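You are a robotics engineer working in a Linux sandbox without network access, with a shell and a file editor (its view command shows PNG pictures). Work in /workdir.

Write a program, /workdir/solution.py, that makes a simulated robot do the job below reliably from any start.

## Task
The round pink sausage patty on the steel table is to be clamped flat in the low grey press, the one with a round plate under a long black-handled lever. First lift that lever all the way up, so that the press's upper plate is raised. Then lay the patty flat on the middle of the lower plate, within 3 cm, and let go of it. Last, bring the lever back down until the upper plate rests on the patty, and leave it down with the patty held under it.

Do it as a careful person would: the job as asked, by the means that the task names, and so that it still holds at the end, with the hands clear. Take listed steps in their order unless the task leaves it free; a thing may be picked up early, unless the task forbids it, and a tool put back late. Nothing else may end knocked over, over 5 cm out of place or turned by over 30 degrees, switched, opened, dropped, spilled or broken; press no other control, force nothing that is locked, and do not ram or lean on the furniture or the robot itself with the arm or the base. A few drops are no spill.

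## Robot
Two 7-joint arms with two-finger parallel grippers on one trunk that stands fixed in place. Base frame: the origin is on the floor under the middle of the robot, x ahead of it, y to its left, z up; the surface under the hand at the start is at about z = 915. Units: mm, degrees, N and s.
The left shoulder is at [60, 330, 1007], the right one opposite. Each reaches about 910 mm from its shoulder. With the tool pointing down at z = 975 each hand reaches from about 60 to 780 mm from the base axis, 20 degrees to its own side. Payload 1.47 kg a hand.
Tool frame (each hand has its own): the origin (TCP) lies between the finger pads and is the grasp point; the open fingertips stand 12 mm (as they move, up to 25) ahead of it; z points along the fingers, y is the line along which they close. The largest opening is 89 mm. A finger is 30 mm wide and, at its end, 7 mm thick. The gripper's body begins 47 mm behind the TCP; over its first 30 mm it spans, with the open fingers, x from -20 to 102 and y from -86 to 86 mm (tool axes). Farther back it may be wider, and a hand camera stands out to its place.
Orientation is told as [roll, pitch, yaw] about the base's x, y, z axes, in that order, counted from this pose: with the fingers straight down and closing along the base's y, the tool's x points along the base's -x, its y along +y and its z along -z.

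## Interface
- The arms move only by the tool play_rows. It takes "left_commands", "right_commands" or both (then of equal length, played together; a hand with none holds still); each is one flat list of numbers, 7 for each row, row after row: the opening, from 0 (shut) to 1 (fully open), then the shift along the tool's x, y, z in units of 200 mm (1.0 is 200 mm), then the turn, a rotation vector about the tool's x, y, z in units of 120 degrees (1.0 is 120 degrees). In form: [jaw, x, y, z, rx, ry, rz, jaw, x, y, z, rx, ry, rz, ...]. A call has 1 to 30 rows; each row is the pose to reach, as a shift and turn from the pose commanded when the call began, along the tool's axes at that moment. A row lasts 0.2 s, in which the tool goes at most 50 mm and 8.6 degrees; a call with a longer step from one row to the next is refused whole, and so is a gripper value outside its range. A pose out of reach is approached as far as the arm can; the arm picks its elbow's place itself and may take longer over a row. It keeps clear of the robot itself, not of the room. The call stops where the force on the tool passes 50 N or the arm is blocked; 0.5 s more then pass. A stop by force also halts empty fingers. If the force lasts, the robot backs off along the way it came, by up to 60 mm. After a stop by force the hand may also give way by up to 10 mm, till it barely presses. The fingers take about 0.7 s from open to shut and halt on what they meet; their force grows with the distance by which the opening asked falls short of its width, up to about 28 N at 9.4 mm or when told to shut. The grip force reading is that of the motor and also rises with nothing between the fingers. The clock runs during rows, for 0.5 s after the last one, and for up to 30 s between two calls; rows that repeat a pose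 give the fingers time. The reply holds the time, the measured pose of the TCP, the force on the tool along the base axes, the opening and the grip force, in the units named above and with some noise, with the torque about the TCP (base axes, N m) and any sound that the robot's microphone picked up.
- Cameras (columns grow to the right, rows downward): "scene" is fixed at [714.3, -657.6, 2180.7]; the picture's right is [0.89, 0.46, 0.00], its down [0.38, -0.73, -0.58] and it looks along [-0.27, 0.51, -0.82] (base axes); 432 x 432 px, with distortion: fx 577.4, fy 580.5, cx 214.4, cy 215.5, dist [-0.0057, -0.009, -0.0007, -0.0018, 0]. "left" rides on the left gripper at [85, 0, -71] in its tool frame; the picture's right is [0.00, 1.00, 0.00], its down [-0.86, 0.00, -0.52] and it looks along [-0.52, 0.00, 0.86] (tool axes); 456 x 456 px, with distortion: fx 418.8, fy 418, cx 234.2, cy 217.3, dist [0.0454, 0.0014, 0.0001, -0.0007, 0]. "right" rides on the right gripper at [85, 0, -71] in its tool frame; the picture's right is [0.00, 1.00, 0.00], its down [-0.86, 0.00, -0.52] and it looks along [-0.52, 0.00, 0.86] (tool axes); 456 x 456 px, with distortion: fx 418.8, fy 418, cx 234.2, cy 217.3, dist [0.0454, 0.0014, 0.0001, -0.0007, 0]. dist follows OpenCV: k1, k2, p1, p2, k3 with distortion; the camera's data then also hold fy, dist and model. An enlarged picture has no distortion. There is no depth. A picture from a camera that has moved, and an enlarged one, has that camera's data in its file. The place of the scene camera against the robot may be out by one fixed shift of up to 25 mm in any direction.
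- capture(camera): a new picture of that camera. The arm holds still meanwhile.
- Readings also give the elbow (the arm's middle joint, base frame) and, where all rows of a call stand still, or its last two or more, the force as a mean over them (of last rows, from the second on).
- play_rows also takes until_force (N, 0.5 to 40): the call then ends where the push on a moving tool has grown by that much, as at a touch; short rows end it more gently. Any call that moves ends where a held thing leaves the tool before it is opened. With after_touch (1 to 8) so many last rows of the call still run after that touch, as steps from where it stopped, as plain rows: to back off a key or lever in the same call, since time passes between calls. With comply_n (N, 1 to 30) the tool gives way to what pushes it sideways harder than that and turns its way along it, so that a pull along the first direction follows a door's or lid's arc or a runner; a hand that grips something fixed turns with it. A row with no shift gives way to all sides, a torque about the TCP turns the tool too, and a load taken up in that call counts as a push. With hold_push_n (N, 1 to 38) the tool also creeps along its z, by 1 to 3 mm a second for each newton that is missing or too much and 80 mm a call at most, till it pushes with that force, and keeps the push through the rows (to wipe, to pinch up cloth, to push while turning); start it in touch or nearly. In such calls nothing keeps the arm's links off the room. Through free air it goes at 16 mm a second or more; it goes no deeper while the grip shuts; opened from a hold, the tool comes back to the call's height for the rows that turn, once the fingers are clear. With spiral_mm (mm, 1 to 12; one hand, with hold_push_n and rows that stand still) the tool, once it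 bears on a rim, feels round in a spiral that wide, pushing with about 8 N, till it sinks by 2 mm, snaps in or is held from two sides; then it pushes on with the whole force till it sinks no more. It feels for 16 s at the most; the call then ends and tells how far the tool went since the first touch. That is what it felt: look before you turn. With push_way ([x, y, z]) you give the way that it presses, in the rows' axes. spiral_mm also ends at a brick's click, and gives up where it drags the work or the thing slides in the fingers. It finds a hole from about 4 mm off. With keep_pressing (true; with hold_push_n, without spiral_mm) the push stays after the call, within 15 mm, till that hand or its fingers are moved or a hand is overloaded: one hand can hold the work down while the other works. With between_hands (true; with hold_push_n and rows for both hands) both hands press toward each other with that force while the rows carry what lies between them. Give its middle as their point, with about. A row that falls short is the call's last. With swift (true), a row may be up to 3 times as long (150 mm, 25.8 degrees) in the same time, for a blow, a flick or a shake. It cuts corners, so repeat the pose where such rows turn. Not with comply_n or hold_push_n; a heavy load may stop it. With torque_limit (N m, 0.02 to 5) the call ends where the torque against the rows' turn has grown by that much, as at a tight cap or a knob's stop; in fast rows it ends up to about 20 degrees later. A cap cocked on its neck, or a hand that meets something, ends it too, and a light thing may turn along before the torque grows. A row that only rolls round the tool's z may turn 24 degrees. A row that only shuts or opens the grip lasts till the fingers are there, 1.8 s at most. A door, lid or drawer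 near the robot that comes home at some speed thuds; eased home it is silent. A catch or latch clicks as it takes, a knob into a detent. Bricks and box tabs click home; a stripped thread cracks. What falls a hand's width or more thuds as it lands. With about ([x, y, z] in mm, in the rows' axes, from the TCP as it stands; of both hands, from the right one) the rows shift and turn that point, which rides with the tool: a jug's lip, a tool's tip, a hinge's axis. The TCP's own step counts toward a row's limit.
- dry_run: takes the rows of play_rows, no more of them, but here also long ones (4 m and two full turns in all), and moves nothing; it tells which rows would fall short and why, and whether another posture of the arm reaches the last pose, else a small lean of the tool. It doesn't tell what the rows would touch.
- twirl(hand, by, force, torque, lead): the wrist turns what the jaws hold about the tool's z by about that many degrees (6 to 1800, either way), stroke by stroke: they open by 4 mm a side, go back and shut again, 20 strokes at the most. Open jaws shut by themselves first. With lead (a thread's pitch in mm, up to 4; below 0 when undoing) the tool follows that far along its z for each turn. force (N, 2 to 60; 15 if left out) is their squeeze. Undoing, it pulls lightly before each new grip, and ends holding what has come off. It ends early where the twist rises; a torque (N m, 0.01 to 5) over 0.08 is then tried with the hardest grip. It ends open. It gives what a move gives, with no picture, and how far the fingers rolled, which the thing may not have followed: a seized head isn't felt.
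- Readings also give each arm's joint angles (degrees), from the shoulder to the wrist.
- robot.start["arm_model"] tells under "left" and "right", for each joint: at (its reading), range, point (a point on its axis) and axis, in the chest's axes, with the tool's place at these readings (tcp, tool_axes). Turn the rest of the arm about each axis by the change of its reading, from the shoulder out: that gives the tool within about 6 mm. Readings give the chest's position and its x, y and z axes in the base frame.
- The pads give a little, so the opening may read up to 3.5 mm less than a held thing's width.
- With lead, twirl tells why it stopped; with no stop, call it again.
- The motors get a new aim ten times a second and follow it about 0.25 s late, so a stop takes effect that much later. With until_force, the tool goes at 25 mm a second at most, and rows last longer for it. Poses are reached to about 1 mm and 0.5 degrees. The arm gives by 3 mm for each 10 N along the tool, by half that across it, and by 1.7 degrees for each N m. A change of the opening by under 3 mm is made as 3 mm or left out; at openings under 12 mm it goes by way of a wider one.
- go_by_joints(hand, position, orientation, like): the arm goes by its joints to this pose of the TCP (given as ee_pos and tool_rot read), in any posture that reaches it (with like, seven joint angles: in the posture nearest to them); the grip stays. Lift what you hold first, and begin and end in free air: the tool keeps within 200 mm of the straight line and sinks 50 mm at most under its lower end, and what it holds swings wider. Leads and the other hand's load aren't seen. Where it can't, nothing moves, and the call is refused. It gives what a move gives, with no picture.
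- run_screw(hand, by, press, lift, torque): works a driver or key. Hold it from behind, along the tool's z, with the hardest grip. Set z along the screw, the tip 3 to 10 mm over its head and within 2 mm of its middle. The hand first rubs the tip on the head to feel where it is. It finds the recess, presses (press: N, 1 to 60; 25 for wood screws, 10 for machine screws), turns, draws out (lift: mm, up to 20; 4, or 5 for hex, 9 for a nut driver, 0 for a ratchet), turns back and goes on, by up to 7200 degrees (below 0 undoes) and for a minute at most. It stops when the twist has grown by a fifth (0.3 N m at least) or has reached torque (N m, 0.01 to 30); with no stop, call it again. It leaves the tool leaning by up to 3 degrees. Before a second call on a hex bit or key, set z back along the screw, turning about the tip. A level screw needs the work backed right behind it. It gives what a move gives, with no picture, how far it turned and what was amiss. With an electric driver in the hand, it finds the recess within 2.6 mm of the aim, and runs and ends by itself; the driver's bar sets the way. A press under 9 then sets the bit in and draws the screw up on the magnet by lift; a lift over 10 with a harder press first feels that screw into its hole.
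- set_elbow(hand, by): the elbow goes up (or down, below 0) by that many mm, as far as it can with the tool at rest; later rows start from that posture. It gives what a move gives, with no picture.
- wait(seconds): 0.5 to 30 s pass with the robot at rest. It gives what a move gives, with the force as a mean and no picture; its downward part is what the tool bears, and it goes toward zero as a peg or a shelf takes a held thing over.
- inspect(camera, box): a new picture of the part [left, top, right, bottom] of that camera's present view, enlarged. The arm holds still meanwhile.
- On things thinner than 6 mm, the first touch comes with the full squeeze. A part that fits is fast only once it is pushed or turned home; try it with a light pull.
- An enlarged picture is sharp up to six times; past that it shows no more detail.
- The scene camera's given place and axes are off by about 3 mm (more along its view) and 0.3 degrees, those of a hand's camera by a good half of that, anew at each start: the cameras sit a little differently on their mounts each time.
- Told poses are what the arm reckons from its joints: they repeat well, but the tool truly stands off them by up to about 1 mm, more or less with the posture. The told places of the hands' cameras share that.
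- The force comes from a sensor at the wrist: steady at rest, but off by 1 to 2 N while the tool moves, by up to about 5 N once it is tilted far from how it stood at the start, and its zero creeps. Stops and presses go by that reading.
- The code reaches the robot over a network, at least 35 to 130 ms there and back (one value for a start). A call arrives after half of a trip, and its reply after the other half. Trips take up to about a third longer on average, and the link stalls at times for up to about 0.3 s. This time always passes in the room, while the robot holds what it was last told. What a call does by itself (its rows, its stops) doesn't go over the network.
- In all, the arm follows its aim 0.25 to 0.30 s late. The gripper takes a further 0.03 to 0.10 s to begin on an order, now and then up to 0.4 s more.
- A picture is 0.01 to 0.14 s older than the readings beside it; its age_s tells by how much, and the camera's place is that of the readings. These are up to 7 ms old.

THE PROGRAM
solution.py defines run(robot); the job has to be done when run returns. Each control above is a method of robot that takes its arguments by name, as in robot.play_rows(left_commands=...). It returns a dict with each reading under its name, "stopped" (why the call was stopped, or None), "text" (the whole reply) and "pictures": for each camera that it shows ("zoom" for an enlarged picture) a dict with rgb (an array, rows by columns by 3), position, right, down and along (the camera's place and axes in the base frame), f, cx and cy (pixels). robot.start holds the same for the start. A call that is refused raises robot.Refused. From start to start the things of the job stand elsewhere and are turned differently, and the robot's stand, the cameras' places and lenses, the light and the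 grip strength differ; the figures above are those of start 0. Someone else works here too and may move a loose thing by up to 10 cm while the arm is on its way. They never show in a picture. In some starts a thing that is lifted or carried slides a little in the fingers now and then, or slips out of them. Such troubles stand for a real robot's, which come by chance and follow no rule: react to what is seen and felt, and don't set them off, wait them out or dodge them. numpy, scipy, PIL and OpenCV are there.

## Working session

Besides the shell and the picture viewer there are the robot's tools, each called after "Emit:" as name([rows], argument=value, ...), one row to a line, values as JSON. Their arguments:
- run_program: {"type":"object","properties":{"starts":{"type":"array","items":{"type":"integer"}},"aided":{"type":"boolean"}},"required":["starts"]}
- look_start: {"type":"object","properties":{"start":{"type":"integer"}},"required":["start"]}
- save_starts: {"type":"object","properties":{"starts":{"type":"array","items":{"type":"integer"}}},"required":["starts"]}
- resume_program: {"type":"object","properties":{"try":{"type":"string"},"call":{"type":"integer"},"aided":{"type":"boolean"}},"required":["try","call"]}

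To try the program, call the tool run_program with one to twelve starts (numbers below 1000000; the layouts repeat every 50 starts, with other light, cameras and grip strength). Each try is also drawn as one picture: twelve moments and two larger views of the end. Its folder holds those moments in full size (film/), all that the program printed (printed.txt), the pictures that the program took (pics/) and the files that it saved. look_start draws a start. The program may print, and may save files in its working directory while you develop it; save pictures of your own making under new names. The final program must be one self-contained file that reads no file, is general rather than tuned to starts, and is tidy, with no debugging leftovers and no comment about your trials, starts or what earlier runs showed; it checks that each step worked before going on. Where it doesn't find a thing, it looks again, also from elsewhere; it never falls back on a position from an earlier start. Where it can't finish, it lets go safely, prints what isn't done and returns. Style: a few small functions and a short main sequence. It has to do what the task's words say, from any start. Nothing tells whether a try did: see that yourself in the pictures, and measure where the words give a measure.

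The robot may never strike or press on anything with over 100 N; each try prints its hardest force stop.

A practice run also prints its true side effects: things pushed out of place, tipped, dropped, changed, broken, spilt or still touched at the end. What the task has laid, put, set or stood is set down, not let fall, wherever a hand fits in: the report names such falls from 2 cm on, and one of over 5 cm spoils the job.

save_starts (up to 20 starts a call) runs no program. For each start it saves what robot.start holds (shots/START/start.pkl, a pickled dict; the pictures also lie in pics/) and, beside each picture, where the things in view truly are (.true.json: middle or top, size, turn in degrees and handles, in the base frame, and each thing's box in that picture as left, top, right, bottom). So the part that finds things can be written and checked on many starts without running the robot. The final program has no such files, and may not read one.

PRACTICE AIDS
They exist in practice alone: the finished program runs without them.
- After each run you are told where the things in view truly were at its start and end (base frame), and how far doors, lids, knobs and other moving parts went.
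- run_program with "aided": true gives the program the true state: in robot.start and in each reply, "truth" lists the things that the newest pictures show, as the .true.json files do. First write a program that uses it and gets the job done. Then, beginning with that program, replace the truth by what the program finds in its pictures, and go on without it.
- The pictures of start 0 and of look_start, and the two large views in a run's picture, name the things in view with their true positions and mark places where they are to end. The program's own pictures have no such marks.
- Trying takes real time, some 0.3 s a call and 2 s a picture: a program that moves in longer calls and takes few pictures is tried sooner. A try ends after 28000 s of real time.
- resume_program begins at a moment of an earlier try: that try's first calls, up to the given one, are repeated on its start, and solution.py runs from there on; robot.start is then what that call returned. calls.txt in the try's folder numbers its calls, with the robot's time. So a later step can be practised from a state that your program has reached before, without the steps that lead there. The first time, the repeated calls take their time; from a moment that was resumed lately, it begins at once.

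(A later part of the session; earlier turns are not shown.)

View /workdir/pics/sh1.png

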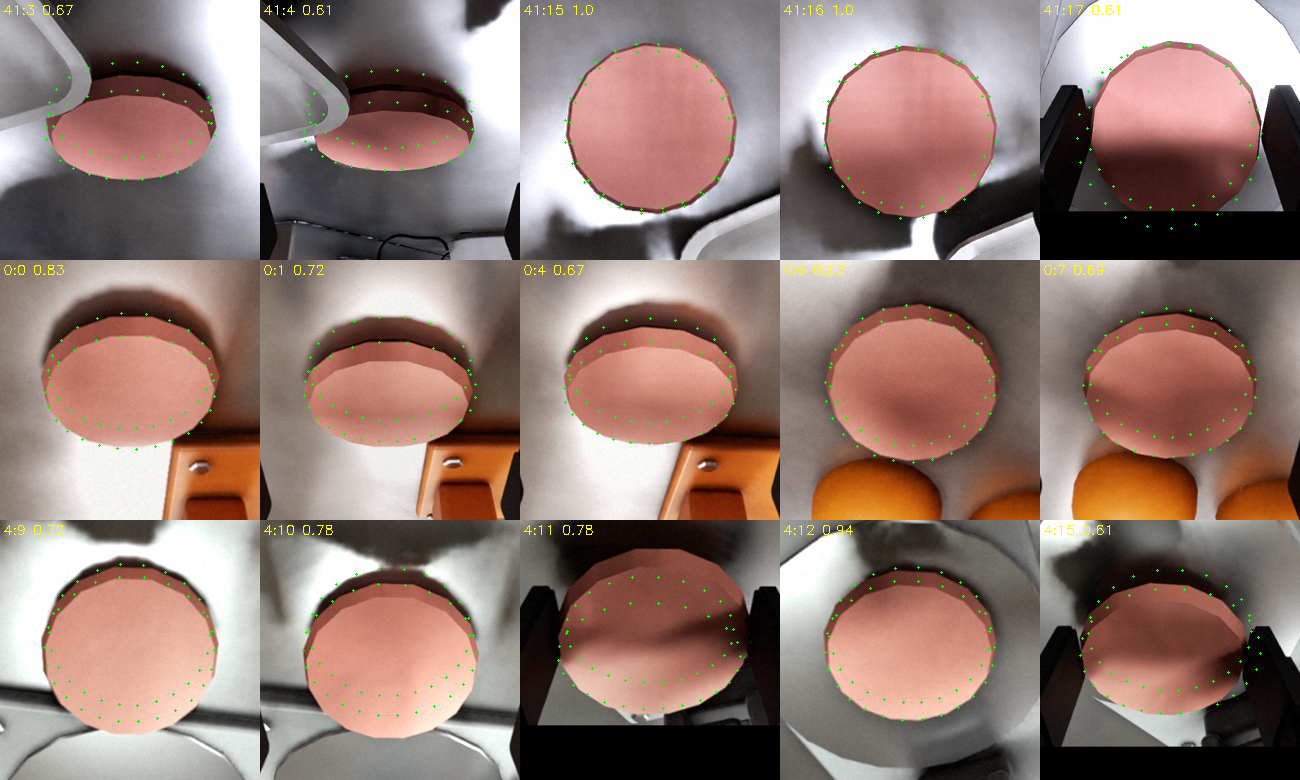

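```bash
cd /workdir; cat build.sh; cat dev/log.py; wc -l src/*; cat src/a_model.py
```

```text
#!/bin/sh
cd /workdir; cat src/a_model.py src/b_vision.py src/c_plan.py src/d_move.py src/e_job.py > solution.py
[ "$1" = final ] || cat dev/log.py >> solution.py
python3 -c "import ast;ast.parse(open('solution.py').read())"


# ---- development logging
import time as _t
np.set_printoptions(suppress=True, precision=1, linewidth=200)
class _Log:
    def __init__(s, r): s.r, s.start, s.Refused, s.n = r, r.start, r.Refused, 0
    def __getattr__(s, name):
        def call(**kw):
            s.n += 1
            try: L = getattr(s.r, name)(**kw)
            except s.r.Refused as e:
                print(f'#{s.n}', name, 'REFUSED', e, {k: np.round(v, 1) if isinstance(v, list) and len(v) < 9 else v for k, v in kw.items() if 'commands' not in k}); raise
            if name in ('capture', 'inspect'): print(f'#{s.n}', name, kw, *[(t['name'][-6:], t.get('now'), t['centre']) for t in L.get('truth', []) if t['name'] in ('tortilla press lever', 'sausage patty')]); return L
            h = kw.get('hand') or ('left' if 'left_commands' in kw else 'right')
            x = f"n{len(kw[h + '_commands']) // 7}" if name == 'play_rows' else 'dq%.0f' % np.abs(np.array(kw['like']) - L[h + '_joint angles']).max() if 'like' in kw else ''
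            print(f'#{s.n}', name[:4], x, L['time_s'], h[0], L[h + '_ee_pos'], L[h + '_tool_rot'], 'F', L[h + '_force'], 'op', L[h + '_opening'], L[h + '_grip_force'], 'q', np.round(L[h + '_joint angles']).astype(int), (L['stopped'] or '')[:110], *[f"LEVER {t['now']}" for t in L.get('truth', []) if t['name'] == 'tortilla press lever'])
            if 'short' in L['text']: print('   TEXT', L['text'][:300])
            return L
        return call
def _show(v):
    if isinstance(v, Press): return f'Press {v.stand} fruit {v.fruit}'
    if isinstance(v, Plan): return f'Plan {v.hand} score {v.score:.2f} room {v.room:.2f} choice {(v.choice * 100).round()} q {v.q.round()}'
    if isinstance(v, tuple): return '(' + ', '.join(map(_show, v)) + ')'
    return str(v)
def _trace(name, extra=None):
    f = globals()[name]
    def g(*a, **k):
        t = _t.process_time(); v = f(*a, **k)
        print('>>', name, _show(v), extra(*a) if extra else '', f'[{_t.process_time() - t:.1f}s]'); return v
    globals()[name] = g
for _n in 'fit_press lever_angle search find_patty plan_carry ease_down pinch_patty carry_patty home_in is_clamped'.split(): _trace(_n)
_trace('note_fruit', lambda p, press: press.fruit)
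_trace('work_lever', lambda b, press, g: f'angle {press.angle:.1f}')
_fd = find_disc
def find_disc(pic, im, c, r, h):
    v = _fd(pic, im, c, r, h)
    if r == PATTY_RADIUS: print('   disc', v[0], round(v[1], 2))
    return v
_run = run
def run(robot): _run(_Log(robot))
  290 src/a_model.py
  176 src/b_vision.py
  175 src/c_plan.py
  106 src/d_move.py
  266 src/e_job.py
 1013 total
"""Raise the press's lever, lay the patty on the lower plate and clamp it there.

Lengths are in mm and angles in degrees. The press's own frame has its origin on the floor
under the hinge: u runs toward the handle, v along the hinge and z up.
"""
from collections import namedtuple

import cv2
import numpy as np
from scipy.ndimage import map_coordinates
from scipy.spatial.transform import Rotation

HANDS = ("left", "right")
OTHER = {"left": "right", "right": "left"}
TOOL_DOWN = np.diag([-1.0, 1.0, -1.0])
UP = np.array([0.0, 0.0, 1.0])
CAMERA_PLACE = np.array([85.0, 0.0, -71.0])
CAMERA_AXES = np.array([[0, 1, 0], [-0.857, 0, -0.516], [-0.516, 0, 0.857]])
JAW_OPEN, JAW_CLEAR, JAW_CAGE, JAW_PATTY = 89.0, 56.0, 30.0, 71.5
PAD_MIDDLE = 6.0
PARKED = np.array([0.0, -55.0, 0.0, 80.0, 0.0, 135.0, 0.0])

TABLE, BASE_TOP = 915.0, 925.0
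WORK_MIDDLE = np.array([520.0, 0.0, TABLE])
PLATE, PLATE_RADIUS = np.array([80.0, 0.0, 930.0]), 72.0
HINGE = np.array([0.0, 0.0, 962.0])
LEVER_REST, LEVER_UP, LEVER_ON_PATTY, LEVER_EMPTY = 5.0, 100.0, 1.0, -2.0
HINGE_FRICTION = 7000.0
BAR_END, HANDLE_BEND, HANDLE_LENGTH, HANDLE_RADIUS = 233.0, 13.0, 130.0, 11.8
PATTY_RADIUS, PATTY_HEIGHT, FRUIT_RADIUS = 36.5, 13.0, 37.0
RELAYS = [(u, v, TABLE) for u, v in ((-70, 170), (60, -140), (30, 165), (-65, -150), (200, -140), (200, 150))]
LOOKOUTS = [(u, v, TABLE) for u, v in
            ((20, -200), (-130, -380), (220, -170), (180, 130), (-100, 130), (240, -450), (-230, -120))]

rng = np.random.default_rng(0)


class Trouble(Exception):
    """A step that could not be done."""


# ---------------------------------------------------------------- shapes

def turn(axis, degrees):
    """Rotation matrices about "x", "y" or "z", one for each angle."""
    angles = np.asarray(degrees, float)
    vectors = np.radians(angles).reshape(-1, 1) * np.eye(3)["xyz".index(axis)]
    return Rotation.from_rotvec(vectors).as_matrix().reshape(angles.shape + (3, 3))


def spin(rotation):
    """The rotation vector of a rotation matrix."""
    return Rotation.from_matrix(rotation).as_rotvec(degrees=True)


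def unit(vectors):
    return vectors / np.linalg.norm(vectors, axis=-1, keepdims=True)


def block(u, v, z):
    """A solid is its middle, half sizes, slope and rounding; this one spans three ranges."""
    low, high = np.transpose([u, v, z])
    return (*(low + high) / 2, *(high - low) / 2, 0, 0)


def rod(a, b, radius, half_width=0):
    """A rounded solid from a to b, which have the same v."""
    along = np.subtract(b, a)
    slope = np.arctan2(along[2], along[0])
    return (*np.add(a, b) / 2, np.linalg.norm(along) / 2, half_width, 0, slope, radius)


TABLE_TOP = block((-385, 320), (-1500, 640), (700, TABLE))
BASES = [block((-42, 171), (v - 75, v + 75), (TABLE, BASE_TOP)) for v in (0, -420, 341)]
BENCH = BASES + [
    # the press's hinge
    block((-32, 16), (-33, 33), (925, 979)),
    # the citrus press
    block((-28, 28), (-452, -388), (925, 1152)),
    block((28, 142), (-470, -370), (1035, 1086)),
    rod((12, -420, 1175), (-2, -420, 1245), 14, 26),
    rod((0, -420, 1132), (-45, -420, 1375), 15),
    rod((-45, -420, 1375), (-95, -420, 1490), 17),
    # the can opener
    block((-30, 10), (320, 362), (925, 1255)),
    block((-35, 122), (303, 378), (1105, 1172)),
    block((35, 66), (312, 450), (1172, 1345)),
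    # the tray, the tins, the glass, and the appliances past the citrus press
    block((-356, -120), (-285, 45), (915, 940)),
    block((-275, -205), (-235, -5), (940, 958)),
    block((-340, -160), (330, 560), (915, 1040)),
    block((180, 260), (-630, -550), (915, 1002)),
    block((-385, -290), (-1500, -450), (915, 1050)),
    block((-290, 0), (-1500, -600), (915, 1400)),
    block((0, 320), (-1500, -640), (915, 1000)),
]


def on_lever(angle, along, above=0.0, v=0.0):
    """The place, in the press's frame, of a point that rides on the lever."""
    c, s = np.cos(np.radians(angle)), np.sin(np.radians(angle))
    parts = np.broadcast_arrays(along * c - above * s, v, along * s + above * c)
    return HINGE + np.stack(parts, -1)


def on_handle(angle, along):
    bend = np.radians(HANDLE_BEND)
    return on_lever(angle, BAR_END + along * np.cos(bend), along * np.sin(bend))


def lever_solids(angle):
    return [rod(HINGE, on_handle(angle, 0), 11, 3),
            rod(on_handle(angle, 0), on_handle(angle, HANDLE_LENGTH - 6), HANDLE_RADIUS),
            rod(on_lever(angle, 47, -14), on_lever(angle, 113, -14), 8, 33)]


def distance(points, solids):
    """How far each point is from the nearest solid, up to 120 mm."""
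    u, v, z = points.reshape(-1, 3).T.astype(np.float32, order="C")
    low, high = np.array([[w.min(), w.max()] for w in (u, v, z)]).T
    nearest = np.full(len(u), 120, np.float32)
    for solid in np.array(solids, np.float32):
        middle, half, slope, rounding = solid[:3], solid[3:6], solid[6], solid[7]
        span = (np.linalg.norm(half) if slope else half) + rounding + 120
        if (middle - span > high).any() or (middle + span < low).any():
            continue
        du, dv, dz = u - middle[0], v - middle[1], z - middle[2]
        if slope:
            du, dz = du * np.cos(slope) + dz * np.sin(slope), dz * np.cos(slope) - du * np.sin(slope)
        out = [np.maximum(np.abs(d) - h, 0) for d, h in zip((du, dv, dz), half)]
        nearest = np.minimum(nearest, np.sqrt(out[0] ** 2 + out[1] ** 2 + out[2] ** 2) - rounding)
    return nearest.reshape(points.shape[:-1])


class Press:
    """Where the press stands, and what is known to lie around it."""

    def __init__(self, x, y, yaw):
        self.stand = np.array([x, y, yaw])
        self.origin, self.axes = np.array([x, y, 0.0]), turn("z", yaw)
        self.angle, self.fruit, self.patty, self.doubt = LEVER_REST, [], None, 0

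    def to_base(self, points):
        return self.origin + np.asarray(points) @ self.axes.T

    def to_own(self, points):
        return (np.asarray(points) - self.origin) @ self.axes

    def solids(self, angle=None):
        fruit = [rod(p, p, FRUIT_RADIUS + 2) for p in map(self.to_own, self.fruit)]
        patty = [] if self.patty is None else [(*self.to_own(self.patty), *[PATTY_RADIUS] * 2, PATTY_HEIGHT, 0, 0)]
        return BENCH + fruit + patty + lever_solids(self.angle if angle is None else angle)


# ---------------------------------------------------------------- the robot's body

# link, place from the shoulder with all joints at zero (y counts outward), radius
ARM_BALLS = np.array([
    (0, 0, 0, -200, 58), (0, 0, 0, -110, 58), (1, 0, 0, -20, 62), (2, 0, -78, 10, 52),
    (2, 0, -72, 100, 52), (2, 0, 0, 130, 52), (2, 0, 0, 190, 52), (3, 25, 0, 245, 56),
    (3, 52, 0, 293, 58), (4, 45, 62, 300, 52), (4, 0, 55, 375, 52), (4, -25, 0, 410, 50),
    (5, -25, 0, 475, 48), (5, -25, 15, 535, 52), (5, -25, 35, 590, 52), (5, -25, 30, 635, 56),
    (6, -35, -10, 635, 50), (6, -70, 0, 635, 48), (6, -101, 0, 612, 42), (6, -101, 0, 665, 42)], float)
BALL_KILOS, HAND_KILOS = {5: 1.9, 8: 1.6, 11: 1.7, 14: 1.3, 19: 1.3}, 1.1
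JOINT_TORQUES = np.array([48.5, 48.5, 29, 29, 29, 19, 19])
FINGER_BALLS = 14


def fingertip(opening):
    """How far the fingertips stand ahead of the TCP."""
    return np.sqrt(55 ** 2 - (opening / 2 - 9) ** 2) - 30


def hand_balls(opening):
    """Balls that cover the gripper, fingers first: place, radius and the gap each should keep."""
    half, tip = opening / 2, fingertip(opening)
    fingers = [(x, half + 3.5, tip - 4.5, 4.5, 7) for x in (-11, 0, 11)]
    fingers += [(x, half + 7, tip - back, 8.5, 7) for x in (-7.5, 7.5) for back in (17, 31)]
    body = [(0, half + out, tip - back, 13, 15) for out, back in ((14, 47), (26, 62), (36, 76))]
    body += [(0, 28, -68, 26, 18), (0, 22, -100, 33, 18), (0, 12, -135, 39, 18)]
    middle = [(0, 0, -68, 24, 18), (0, 0, -170, 48, 20), (-42, 0, -93, 22, 15),
              (-42, 0, -110, 22, 15), (93, 0, -82, 21, 18), (65, 0, -105, 12, 18)]
    mirror = np.array([1, -1, 1, 1, 1])
    return np.vstack([fingers, fingers * mirror, body, body * mirror, middle])


def carried(points, place, axes):
    """Points of the tool's frame in the base frame, for many poses at once."""
    return place[..., None, :] + points @ np.swapaxes(axes, -1, -2)


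class Arm:
    """Kinematics of one arm, for many postures at once."""

    def __init__(self, start, hand):
        model = start["arm_model"][hand]
        chest, origin = np.array(start["chest axes"]), np.array(start["chest position"])
        self.at, self.limits = np.array(model["at"]), np.array(model["range"]).T
        self.points = np.array(model["point"]) @ chest + origin
        self.axes = unit(np.array(model["axis"]) @ chest)
        self.tcp = np.array(model["tcp"]) @ chest + origin
        self.tool = Rotation.from_matrix((np.array(model["tool_axes"]) @ chest).T).as_matrix()
        self.shoulder = self.points[0]
        self.link = ARM_BALLS[:, 0].astype(int)
        upright = self.shoulder + ARM_BALLS[:, 1:4] * [1, np.sign(self.shoulder[1]), 1]
        turns, shifts = (part[0, self.link] for part in self.links(np.zeros((1, 7))))
        self.ball_places = np.einsum("bji,bj->bi", turns, upright - shifts)

    def links(self, q):
        """Each link's turn and shift from where it was at the start."""
        turns, shifts = [np.tile(np.eye(3), (len(q), 1, 1))], [np.zeros((len(q), 3))]
        for point, axis, angle in zip(self.points, self.axes, np.radians(q - self.at).T):
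            cross, angle = np.cross(np.eye(3), axis), angle[:, None, None]
            joint = np.eye(3) + np.sin(angle) * cross + (1 - np.cos(angle)) * (cross @ cross)
            turns.append(turns[-1] @ joint)
            shifts.append(shifts[-1] + (turns[-2] - turns[-1]) @ point)
        return np.stack(turns, 1), np.stack(shifts, 1)

    def pose(self, q):
        """The tool's place and axes, and the places of the balls that cover the arm."""
        turns, shifts = self.links(q)
        balls = np.einsum("nbij,bj->nbi", turns[:, self.link], self.ball_places) + shifts[:, self.link]
        return turns[:, 7] @ self.tcp + shifts[:, 7], turns[:, 7] @ self.tool, balls

    def joints(self, q):
        """The tool's place and axes, and each joint's place and axis."""
        turns, shifts = self.links(q)
        points = np.einsum("njab,jb->nja", turns[:, :7], self.points) + shifts[:, :7]
        spins = np.einsum("njab,jb->nja", turns[:, :7], self.axes)
        return turns[:, 7] @ self.tcp + shifts[:, 7], turns[:, 7] @ self.tool, points, spins

    def spare_torque(self, q, force):
        """The least torque (N m) that a joint has left under the arm's weight and a force on the tool."""
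        tcp, tool, points, spins = self.joints(q)
        balls = self.pose(q)[2]
        loads = [(tcp, force, 7), (tcp - 110 * tool[..., 2], -9.81 * HAND_KILOS * UP, 7)]
        loads += [(balls[:, i], -9.81 * kilos * UP, self.link[i]) for i, kilos in BALL_KILOS.items()]
        torques = sum((np.cross(at[:, None] - points, push[..., None, :]) * spins).sum(2) * (np.arange(7) < link)
                      for at, push, link in loads)
        return (JOINT_TORQUES - np.abs(torques) / 1000).min(1)

    def solve(self, q, place, axes, rounds):
        """Postures that reach the poses with the least joint motion from q, and how far they miss."""
        for _ in range(rounds):
            tcp, tool, points, spins = self.joints(q)
            effect = np.concatenate([np.cross(spins, tcp[:, None] - points) / 300, spins], 2)
            error = np.c_[(place - tcp) / 300, np.cross(tool, axes, axis=1).sum(2) / 2]
            weight = np.swapaxes(effect, 1, 2) @ effect + 1e-3 * np.eye(6)
            step = np.degrees(effect @ np.linalg.solve(weight, error[..., None]))[..., 0]
            q = np.clip(q + step / np.maximum(1, np.abs(step).max(1, keepdims=True) / 30), *self.limits)
        return q, np.linalg.norm(place - tcp, axis=1) + 100 * np.linalg.norm(tool - axes, axis=(1, 2))

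    def spare_reach(self, place, axes):
        """How much farther the wrist could be stretched at these poses."""
        offset = place - 247 * axes[..., 2] - self.shoulder
        along = (offset * axes[..., 2]).sum(-1)
        across = np.sqrt(np.maximum((offset ** 2).sum(-1) - along ** 2, 0))
        return 646 - np.hypot(along, across - 76)


class Space:
    """What one arm has to keep clear of. Room is 1 where all gaps are as wide as wanted, 0 at a touch."""

    def __init__(self, press, arm, other, other_q, opening, least_gap=0.0):
        self.press, self.arm, self.hand = press, arm, hand_balls(opening)
        self.gaps, self.fingers_may_graze = np.maximum(self.hand[:, 4], least_gap), not least_gap
        place, axes, balls = other.pose(other_q[None])
        hand = carried(np.array([[0, 0, -40], [0, 0, -130], [80, 0, -85]]), place, axes)
        places = press.to_own(np.r_[balls[0], hand[0]])
        self.robot = [rod(p, p, r) for p, r in zip(places, np.r_[ARM_BALLS[:, 4], 90, 65, 35])]
        self.robot += [rod(*press.to_own([[0, 0, 700], [0, 0, 1600]]), 32),
                       rod(*press.to_own([[0, 0, 1660], [0, 0, 1900]]), 130)]

    def hand_room(self, place, axes, angle=None):
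        balls = self.press.to_own(carried(self.hand[:, :3], place, axes))
        table = distance(balls, [TABLE_TOP])
        table[:, :FINGER_BALLS] += 10 * self.fingers_may_graze
        gaps = np.minimum(table, distance(balls, self.press.solids(angle) + self.robot))
        return ((gaps - self.hand[:, 3]) / self.gaps).min(1)

    def arm_room(self, q, angle=None):
        place, axes, balls = self.arm.pose(q)
        moving, radius = balls[:, 3:], ARM_BALLS[3:, 4]
        gaps = distance(self.press.to_own(moving), self.press.solids(angle) + self.robot + [TABLE_TOP])
        x, y, z = np.moveaxis(moving, -1, 0)
        gaps = np.minimum.reduce([gaps, x + 330, 780 - np.abs(y), z - 760]) - radius
        body = self.hand[FINGER_BALLS - 1:]
        apart = np.linalg.norm(carried(body[:, :3], place, axes)[:, :, None] - balls[:, None, :14], axis=3)
        own = (apart - body[:, 3, None] - ARM_BALLS[:14, 4]).min((1, 2))
        return np.minimum(gaps.min(1), own) / 40
```

```bash
cd /workdir; cat src/b_vision.py
```

```text
# ---------------------------------------------------------------- seeing

def project(picture, points):
    """Row and column at which a picture shows points of the base frame."""
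    frame = np.array([picture["right"], picture["down"], picture["along"]])
    x, y, depth = np.moveaxis((points - picture["position"]) @ frame.T, -1, 0)
    x, y = x / np.maximum(depth, 1), y / np.maximum(depth, 1)
    k1, k2, p1, p2 = picture.get("dist", np.zeros(4))[:4]
    square = np.minimum(x * x + y * y, 1)
    gain = 1 + (k1 + k2 * square) * square + 2 * (p1 * y + p2 * x)
    return np.array([picture["cy"] + picture.get("fy", picture["f"]) * (y * gain + p1 * square),
                     picture["cx"] + picture["f"] * (x * gain + p2 * square)])


def sample(image, pixels):
    return map_coordinates(image, pixels, order=1)


def blur(image, picture, place, size):
    """The image smoothed over a length that is measured at the given place."""
    pixels = size * picture["f"] / np.linalg.norm(place - picture["position"])
    return cv2.GaussianBlur(image, (0, 0), max(pixels, 0.7))


def brightness(picture):
    return np.log(picture["rgb"].max(2).astype(np.float32) + 20)


def pinkness(picture):
    red, green, blue = np.moveaxis(picture["rgb"].astype(np.float32), 2, 0)
    not_orange = np.minimum((red - green - 1.3 * (green - blue)) / 10, (blue - 0.35 * red) / 10)
    return ((red - green) / (red + 40) / 0.2).clip(0, 1) * not_orange.clip(0, 1)


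def orangeness(picture):
    red, green, blue = np.moveaxis(picture["rgb"].astype(np.float32), 2, 0)
    return ((red - blue) / (red + 40) / 0.3 - 1).clip(0, 1) * (green > blue)


def grid(*ranges):
    return np.stack(np.meshgrid(*ranges, indexing="ij"), -1).reshape(-1, len(ranges))


def ring(radius, count):
    return turn("z", np.arange(count) * 360 / count) @ [radius, 0, 0]


def posed(stands, points):
    """Points of the press's frame in the base frame, for rows of the press's x, y and yaw."""
    return carried(points, stands * [1, 1, 0], turn("z", stands[:, 2]))


def edge_match(picture, image, places, ways):
    """How well the image's edges run along the given ways at these places."""
    pixels = project(picture, places)
    along = project(picture, places + unit(ways)) - pixels
    along /= np.maximum(np.hypot(*along), 1e-6)
    slope = [sample(part, pixels) for part in np.gradient(image)]
    across = np.abs(slope[0] * along[1] - slope[1] * along[0])
    lengthwise = np.abs(slope[0] * along[0] + slope[1] * along[1])
    return (np.sqrt(across) - np.sqrt(lengthwise)).mean(-1)


def rod_match(picture, image, axis):
    """How well the image shows both sides of a part of the lever, given as points on its axis."""
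    way = axis[..., -1:, :] - axis[..., :1, :]
    across = HANDLE_RADIUS * unit(np.cross(way, axis - picture["position"]))
    return edge_match(picture, image, np.concatenate([axis + across, axis - across], -2), way)


def lever_axes(angle):
    return on_lever(angle, np.linspace(50, 220, 8)), on_handle(angle, np.linspace(10, 120, 8))


def press_match(picture, image, stands):
    """How well the image shows the closed press at each stand; every part of it has to show."""
    corners = np.array([[-41, -74.5, 0], [169, -74.5, 0], [169, 74.5, 0], [-41, 74.5, 0]]) + BASE_TOP * UP
    sides = np.roll(corners, 1, 0) - corners
    outline = (corners + np.linspace(0.07, 0.93, 8)[:, None, None] * sides).reshape(-1, 3)
    rim, turned = ring(PLATE_RADIUS, 24), stands * [0, 0, 1]
    parts = [edge_match(picture, image, posed(stands, outline), posed(turned, np.tile(sides, (8, 1)))),
             edge_match(picture, image, posed(stands, PLATE + rim), posed(turned, np.cross(UP, rim)))]
    parts += [rod_match(picture, image, posed(stands, axis)) for axis in lever_axes(LEVER_REST)]
    return np.sqrt(np.maximum(parts, 0)).mean(0) ** 2


def press_guesses(picture):
    """Stands at which a dark handle would lie at the end of a brighter bar."""
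    handle = on_handle(LEVER_REST, np.array([65, 15, 115]))
    bar = on_lever(LEVER_REST, np.array([218, 170, 120, 60]), 8)
    image = blur(brightness(picture), picture, WORK_MIDDLE, 3)
    spots = grid(np.arange(50, 1150, 6), np.arange(-600, 600, 6), [handle[0, 2]])
    level = sample(image, project(picture, spots))
    spots = spots[(level > 0) & (level < np.percentile(level[level > 0], 45))]
    found = []
    for yaw in np.arange(0, 360, 1.5):
        shifts = (np.r_[handle, bar] - handle[0]) @ turn("z", yaw).T
        level = sample(image, project(picture, spots[:, None] + shifts))
        contrast = np.minimum(np.median(level[:, 3:], 1) - level[:, :3].max(1), level[:, 3] - level[:, 1])
        hinges = spots[(contrast > 0.65) & (level.min(1) > 0), :2] - turn("z", yaw)[:2, 0] * handle[0, 0]
        hinges = hinges[(hinges[:, 0] > 250) & (np.hypot(*hinges.T) < 950)]
        found.append(np.c_[hinges, np.full(len(hinges), yaw)])
    return np.concatenate(found)


def fit_press(picture, stands):
    """The press that matches best at or near the given stands, or None if it doesn't show."""
    if not len(stands):
        return None
    for size in (4, 4, 2.5, 2.5, 1.5, 1, 1):
        image = blur(brightness(picture), picture, WORK_MIDDLE, size)
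        batches = np.array_split(stands, len(stands) // 2000 + 1)
        match = np.concatenate([press_match(picture, image, batch) for batch in batches])
        best = stands[np.argsort(-match)[:12]]
        steps = rng.normal(0, 0.6 * size, (480, 3)) * [1, 1, 0.3]
        steps[:, :2] -= 120 * np.radians(steps[:, 2:]) * turn("z", best[0, 2])[:2, 1]
        stands = np.r_[best, np.tile(best, (40, 1)) + steps]
    return Press(*best[0]) if match.max() > 0.13 else None


def lever_angle(picture, press):
    """The angle at which a picture shows the lever, or None."""
    angles = np.arange(-4, 108, 0.5)
    image = blur(brightness(picture), picture, WORK_MIDDLE, 2.5)
    bar, handle = (press.to_base(axis) for axis in lever_axes(angles[:, None]))
    light, dark = (np.median(sample(image, project(picture, axis)), 1) for axis in (bar, handle))
    match = (rod_match(picture, image, bar) + rod_match(picture, image, handle)) * (light > dark) * (dark > 0)
    return angles[match.argmax()] if match.max() > 0.2 else None


def disc_steps(picture, image, centres, radius, height, width):
    """How far the image steps down along the outline of a disc that stands at each centre."""
    out = ring(1, 36)
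    far_side = (picture["position"] - centres) @ out.T < radius
    rim = centres[:, None] + radius * out + height * far_side[..., None] * UP
    deep, inner, outer = (sample(image, project(picture, rim + d * out)) for d in (-14, -width, width))
    return (np.minimum(inner, deep + 0.15) - outer).clip(0.05, 0.7)


def find_disc(picture, image, centres, radius, height):
    """The best place for a disc, at or near the given centres, and the share of its outline that shows."""
    fill = sample(blur(image, picture, centres.mean(0), 15), project(picture, centres))
    centres = centres[fill >= min(0.1, fill.max())]
    for width in (5, 3, 2, 2):
        smooth = blur(image, picture, centres.mean(0), width / 2)
        best = centres[disc_steps(picture, smooth, centres, radius, height, width).sum(1).argmax()]
        centres = best + grid(*[np.linspace(-1, 1, 13) * width] * 2, [0])
    return best, (disc_steps(picture, smooth, best[None], radius, height, 4) > 0.3).mean()


def on_bench(press, step):
    """Places on the table, and on the press's base and lower plate, within the arms' reach."""
    own = grid(np.arange(-370, 310, step), np.arange(-640, 640, step), [TABLE])
    own[distance(own + UP, BASES) == 0, 2] = BASE_TOP
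    own[np.linalg.norm((own - PLATE)[:, :2], axis=1) < PLATE_RADIUS, 2] = PLATE[2]
    places = press.to_base(own)
    return places[places[:, 0] < 950]


def find_patty(picture, places, least=0.5):
    """The middle of the patty's underside, if the picture shows it at or near one of the places."""
    place, shown = find_disc(picture, pinkness(picture), places, PATTY_RADIUS, PATTY_HEIGHT)
    return place if shown >= least else None


def note_fruit(picture, press):
    """Enter the orange halves among the press's surroundings, as far as the picture shows them."""
    places, image = on_bench(press, 4), orangeness(picture)
    for _ in range(3):
        place, shown = find_disc(picture, image, places, FRUIT_RADIUS, FRUIT_RADIUS / 3)
        places = places[np.linalg.norm(places - place, axis=1) > 1.8 * FRUIT_RADIUS]
        sight = place + np.arange(5, 700, 10)[:, None] * unit(picture["position"] - place)
        if shown > 0.5 and distance(press.to_own(sight), BENCH).min() > 4:
            press.fruit = [old for old in press.fruit if np.linalg.norm(old - place) > FRUIT_RADIUS] + [place]
```

```bash
cd /workdir; cat src/c_plan.py; cat src/d_move.py
```

```text
# ---------------------------------------------------------------- planning

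# Each task turns rows of choices (numbers from 0 to 1) into ways: tool poses, the force on the tool
# at each of them, the room that only the task can judge, a cost, and the lever's angle at each pose.
Ways = namedtuple("Ways", "places axes forces room cost angles")
Plan = namedtuple("Plan", "score room hand choice q places axes")


def between(low, high, share):
    return low + (high - low) * share


def rate(space, ways, q, rounds):
    """Follow each way from the posture nearest to q: the least room on it, and its first posture."""
    arm, room, first = space.arm, ways.room.copy(), None
    for k, angle in enumerate(ways.angles):
        live = np.flatnonzero(room > 0)
        if not len(live):
            break
        solved, miss = arm.solve(q[live], ways.places[live, k], ways.axes[live, k], 5 if k else rounds)
        jump = np.abs(solved - q[live]).max(1) * (k > 0)
        spare = np.minimum(solved - arm.limits[0], arm.limits[1] - solved).min(1)
        strength = 1 + arm.spare_torque(solved, ways.forces[live, k]) / 12
        room[live] = np.minimum.reduce([room[live], space.arm_room(solved, angle), (spare - 10) / 14,
                                        (4 - miss) / 2, (60 - jump) / 20, strength])
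        q = q.copy()
        q[live] = solved
        first = q if first is None else first
    return room, q if first is None else first


def screen(space, ways):
    """The ways, with the room that the gripper and the arm's length leave on each."""
    room = np.minimum(ways.room, space.arm.spare_reach(ways.places, ways.axes).min(1) / 20).clip(max=1)
    for k, angle in enumerate(ways.angles):
        live = np.flatnonzero(room > 0)
        if len(live):
            room[live] = np.minimum(room[live], space.hand_room(ways.places[live, k], ways.axes[live, k], angle))
    return ways._replace(room=room)


def search(hand, space, task, size, q_now, tries):
    """The best way found for one hand: random choices first, then choices near the best ones."""
    choices, seeds, found = rng.random((tries, size)), None, []
    for spread in (0.12, 0.06, 0.03, None):
        ways = screen(space, task(choices))
        merit = ways.room - ways.cost + rng.random(len(choices)) * 0.25 - 9 * (ways.room <= 0)
        picks = np.repeat(np.argsort(-merit)[:100 if seeds is None else 50], 5)
        q = rng.uniform([-80, -50, -70, 40, -120, 0, -150], [80, 50, 70, 140, 120, 140, 150], (len(picks), 7))
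        if seeds is not None:
            q = seeds[picks] + rng.normal(0, 10, q.shape)
        tried = Ways(*(part[picks] for part in ways[:-1]), ways.angles)
        room, q = rate(space, tried, q, 22 if seeds is None else 10)
        score = room - tried.cost - np.abs(q - q_now).sum(1) / 4000 - 9 * (room <= 0)
        found += [Plan(score[i], room[i], hand, choices[picks[i]], q[i], tried.places[i], tried.axes[i])
                  for i in np.argsort(-score)[:8]]
        found = sorted(found, key=lambda plan: -plan.score)[:8]
        if spread:
            choices = np.repeat([plan.choice for plan in found], 40, 0)
            choices = (choices + rng.normal(0, spread, choices.shape)).clip(0, 1)
            seeds = np.repeat([plan.q for plan in found], 40, 0)
    return found[0]


def joint_route(space, q_from, q_to, straight):
    """Corner postures of a short and free path between two postures, or None."""
    def rooms(q):
        place, axes, _ = space.arm.pose(q)
        return np.minimum(space.hand_room(place, axes), space.arm_room(q)), place

    shares = np.linspace(0, 3, 46)
    blend = np.maximum(0, 1 - np.abs(shares[:, None] - np.arange(4)))
    ends = rooms(np.array([q_from, q_to]))[0]
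    wanted = np.minimum(1.3, np.minimum(ends[0] + 1.5 * shares, ends[1] + 1.5 * (3 - shares)) - 0.15)
    best = np.linspace(q_from, q_to, 4)[None]
    if not straight:
        best[0, 1:3] += rng.normal(0, 15, (2, 7))
    for spread in (0, 15, 35, 20, 50, 25, 15, 35, 10, 15, 6, 10, 4):
        routes = np.tile(best, (12 if spread else 1, 1, 1))
        routes[len(best):, 1:3] += rng.normal(0, spread, (len(routes) - len(best), 2, 7))
        routes[:, 1:3] = routes[:, 1:3].clip(space.arm.limits[0] + 12, space.arm.limits[1] - 12)
        room, place = rooms((blend @ routes).reshape(-1, 7))
        room, place = room.reshape(len(routes), -1), place.reshape(len(routes), -1, 3)
        short = np.maximum(wanted - room, 0)
        length = np.linalg.norm(np.diff(place, axis=1), axis=2).sum(1) + np.abs(np.diff(routes, axis=1)).sum((1, 2))
        order = np.argsort((short + 4 * short ** 2).sum(1) + length / 1000)
        best = routes[order[:8]]
        if not spread and not short.any():
            break
    return best[0] if (room[order[0]] >= np.minimum(wanted, 0.5) - 0.1).all() else None


def split_route(corners):
    """Postures along a route, near enough to each other for the arm to keep to it."""
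    return np.concatenate([np.linspace(a, b, int(np.abs(b - a).max() / 35) + 2)[1:]
                           for a, b in zip(corners, corners[1:])])


def view_task(press, target):
    """Ways to point a hand's camera at a place from above."""
    def task(choices):
        heading, lean, roll, far = choices.T
        camera = turn("z", 360 * heading) @ turn("y", 40 * lean) @ turn("z", 360 * roll) @ TOOL_DOWN
        axes = camera @ Rotation.from_matrix(CAMERA_AXES).as_matrix()
        places = target - between(360, 460, far)[:, None] * camera[:, :, 2] - axes @ CAMERA_PLACE
        cost = 0.3 * lean + 0.1 * far
        return Ways(places[:, None], axes[:, None], 0 * places[:, None], np.ones_like(cost), cost, [press.angle])
    return task


def cage_poses(press, choices, angles, shares):
    """Tool poses with one finger on each face of the handle, at these angles of the lever."""
    side, flip, along, slant_a, slant_b, roll_a, roll_b = choices.T[..., None]
    slant = between(-60, 60, between(slant_a, slant_b, shares))
    roll = between(-32, 32, between(roll_a, roll_b, shares))
    crosswise = turn("x", 90 + 180 * (side > 0.5)) @ turn("z", 180 * (flip > 0.5))
    axes = press.axes @ turn("y", -angles - HANDLE_BEND) @ turn("x", roll) @ turn("z", slant) @ crosswise
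    places = press.to_base(on_handle(angles, between(28, HANDLE_LENGTH - 30, along)))
    return places - PAD_MIDDLE * axes[..., 2], axes


def lever_task(press, goal):
    """Ways to come up to the handle, swing it to the goal angle and leave it."""
    shares = np.r_[0, 0, np.linspace(0, 1, 11), 1, 1]
    back = np.r_[90, 45, np.zeros(11), 45, 90]
    angles = between(press.angle, goal, shares)

    def task(choices):
        places, axes = cage_poses(press, choices, angles, shares)
        rolls = (2 * choices[:, 5:7] - 1) ** 2
        slants = (2 * choices[:, 3:5] - 1) ** 2
        cost = 0.5 * (1 - choices[:, 2]) + 0.2 * rolls.sum(1) + 0.08 * slants.sum(1)
        onward = np.cross(places - press.to_base(HINGE), press.axes[:, 1]) * np.sign(goal - press.angle)
        forces = -HINGE_FRICTION * onward / (onward ** 2).sum(2, keepdims=True) * (back == 0)[:, None]
        return Ways(places - back[:, None] * axes[..., 2], axes, forces, np.ones_like(cost), cost, angles)
    return task


def pinch_offset(tilt):
    """Where the TCP stands from the middle of the patty's underside, before the tool's yaw."""
    lean = np.radians(np.maximum(np.abs(tilt), 0.01))
    toward = np.where(tilt < 0, -1.0, 1.0)
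    overlap = (np.minimum(9 / np.tan(lean), 30 * np.cos(lean)) - 9 * np.tan(lean)) / 2
    corner = np.stack([-15 * toward, 0 * tilt, np.full_like(tilt, fingertip(2 * PATTY_RADIUS))], -1)
    rest = np.stack([toward * overlap, 0 * tilt, np.full_like(tilt, 2.0)], -1)
    return rest - np.einsum("nij,nj->ni", turn("y", tilt) @ TOOL_DOWN, corner)


HOVER, NEAR, GRASP, LIFTED, OVER, LAID = 0, 1, 2, 3, 11, 12


def patty_task(press, patty, goal):
    """Ways to pinch the patty by its rim, carry it flat and low to the goal or just beside it, and leave it."""
    shares = np.r_[0, 0, 0, np.linspace(0, 1, 9), 1, 1, 1]
    back = np.r_[85, 35, np.zeros(11), 40, 85]
    rim = turn("z", np.arange(0, 360, 30)) @ [PATTY_RADIUS - 5, 0, 6]

    def task(choices):
        tilt, yaw, swing, high, bow_x, bow_y, aside, side = choices.T
        tilt, swing = between(-52, 52, tilt), between(-130, 130, swing)
        bow = np.c_[between(-170, 170, bow_x), between(-170, 170, bow_y), 0 * high]
        aside = np.maximum(2 * aside - 1, 0)
        end = goal + 14 * aside[:, None] * turn("z", 360 * side)[:, :, 0]
        track = between(patty, end[:, None], shares[:, None]) + bow[:, None] * (4 * shares * (1 - shares))[:, None]
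        track[:, LIFTED:OVER + 1, 2] = TABLE + between(27, 47, high)[:, None]
        heading = turn("z", between(-200, 200, yaw)[:, None] + swing[:, None] * shares)
        axes = heading @ (turn("y", tilt) @ TOOL_DOWN)[:, None]
        places = track + np.einsum("ntij,nj->nti", heading, pinch_offset(tilt)) - back[:, None] * axes[..., 2]
        load = press.to_own(track[:, LIFTED + 1:OVER, None] + rim)
        room = (distance(load, press.solids()).min((1, 2)) - 6) / 8
        cost = 0.4 * (tilt / 50) ** 2 + 0.1 * (swing / 130) ** 2 + 0.12 * high + np.linalg.norm(bow, axis=1) / 1500
        return Ways(places, axes, 0 * places, room, cost + 0.3 * aside, [press.angle] * len(shares))
    return task


# ---------------------------------------------------------------- moving

class Body:
    """The robot, with its latest readings and the opening that each hand was last told."""

    def __init__(self, robot):
        self.robot, self.readings = robot, robot.start
        self.arms = {hand: Arm(robot.start, hand) for hand in HANDS}
        self.jaw = {hand: JAW_OPEN for hand in HANDS}
        self.scene_shift = np.zeros(3)

    def read(self, hand, name):
        return np.array(self.readings[f"{hand}_{name}"], float)

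    def pose(self, hand):
        turned = Rotation.from_euler("xyz", self.read(hand, "tool_rot"), degrees=True)
        return self.read(hand, "ee_pos"), turned.as_matrix() @ TOOL_DOWN

    def picture(self, camera):
        picture = dict(self.robot.capture(camera=camera)["pictures"][camera])
        picture["position"] = np.array(picture["position"]) + self.scene_shift * (camera == "scene")
        return picture

    def space(self, press, hand, opening, least_gap=0.0, other_q=PARKED):
        return Space(press, self.arms[hand], self.arms[OTHER[hand]], other_q, opening, least_gap)

    def play(self, hand, poses, **options):
        """Play one row for each pose, counted from where the hand is measured; True unless stopped."""
        place, axes = self.pose(hand)
        rows = [np.r_[self.jaw[hand] / JAW_OPEN, (p - place) @ axes / 200, spin(axes.T @ a) / 120] for p, a in poses]
        self.readings = self.robot.play_rows(**{f"{hand}_commands": np.ravel(rows).tolist()}, **options)
        return not self.readings["stopped"]

    def follow(self, hand, places, axes, pace, **options):
        """Move through the poses, by at most pace mm a row; True unless stopped."""
        poses = [self.pose(hand)]
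        for place, turned in zip(np.reshape(places, (-1, 3)), np.reshape(axes, (-1, 3, 3))):
            start, start_axes = poses[-1]
            twist = spin(start_axes.T @ turned)
            count = int(max(np.linalg.norm(place - start) / pace, np.linalg.norm(twist) / min(pace / 3, 6))) + 1
            poses += [(between(start, place, share),
                       start_axes @ Rotation.from_rotvec(twist * share, degrees=True).as_matrix())
                      for share in np.arange(1, count + 1) / count]
        return all(self.play(hand, poses[k:k + 30], **options) for k in range(1, len(poses), 30))

    def grip(self, hand, opening):
        """Move the fingers and tell the opening at which they halt."""
        if opening != self.jaw[hand]:
            self.jaw[hand] = opening
            self.play(hand, [self.pose(hand)] * 3)
        return self.read(hand, "opening")

    def let_go(self, hand, opening):
        """Open the fingers and draw them back along their own length."""
        self.grip(hand, opening)
        place, axes = self.pose(hand)
        for _ in range(3):
            if self.follow(hand, place - 85 * axes[:, 2], axes, 15, until_force=15):
                return

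    def go(self, hand, q):
        """One short move by the joints; True unless it is refused or stopped."""
        place, axes, _ = self.arms[hand].pose(q[None])
        orientation = Rotation.from_matrix(axes[0] @ TOOL_DOWN).as_euler("xyz", degrees=True)
        try:
            self.readings = self.robot.go_by_joints(hand=hand, position=place[0].tolist(),
                                                    orientation=orientation.tolist(), like=q.tolist())
        except self.robot.Refused:
            return False
        return not self.readings["stopped"]

    def travel(self, press, hand, goal):
        """Take the empty hand to a posture, by a route that keeps clear of everything known."""
        for attempt in range(5):
            q = self.read(hand, "joint angles")
            if np.abs(q - goal).max() < 1:
                return
            other_q = self.read(OTHER[hand], "joint angles")
            space = self.space(press, hand, self.jaw[hand], 35 + press.doubt, other_q)
            corners = joint_route(space, q, goal, straight=attempt == 0)
            if corners is not None and all(self.go(hand, stop) for stop in split_route(corners)):
                return
        raise Trouble(f"the {hand} arm found no free way")

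    def park(self, press, hands=HANDS):
        for hand in hands:
            if np.abs(self.read(hand, "joint angles") - PARKED).max() > 10:
                self.travel(press, hand, PARKED)

    def plan(self, press, task, size, opening, least_gap=0.0):
        """The better of the two hands' plans for a task, or None."""
        for tries in (4000, 16000):
            plans = [search(hand, self.space(press, hand, opening, least_gap), task, size,
                            self.read(hand, "joint angles"), tries) for hand in HANDS]
            best = max(plans, key=lambda plan: plan.score)
            if best.room > 0.6:
                break
        return best if best.room > 0.15 else None

    def take_up(self, press, plan, opening):
        """Go to the first pose of a plan, with the other arm out of the way."""
        self.park(press, [OTHER[plan.hand]])
        self.grip(plan.hand, opening)
        self.travel(press, plan.hand, plan.q)
```

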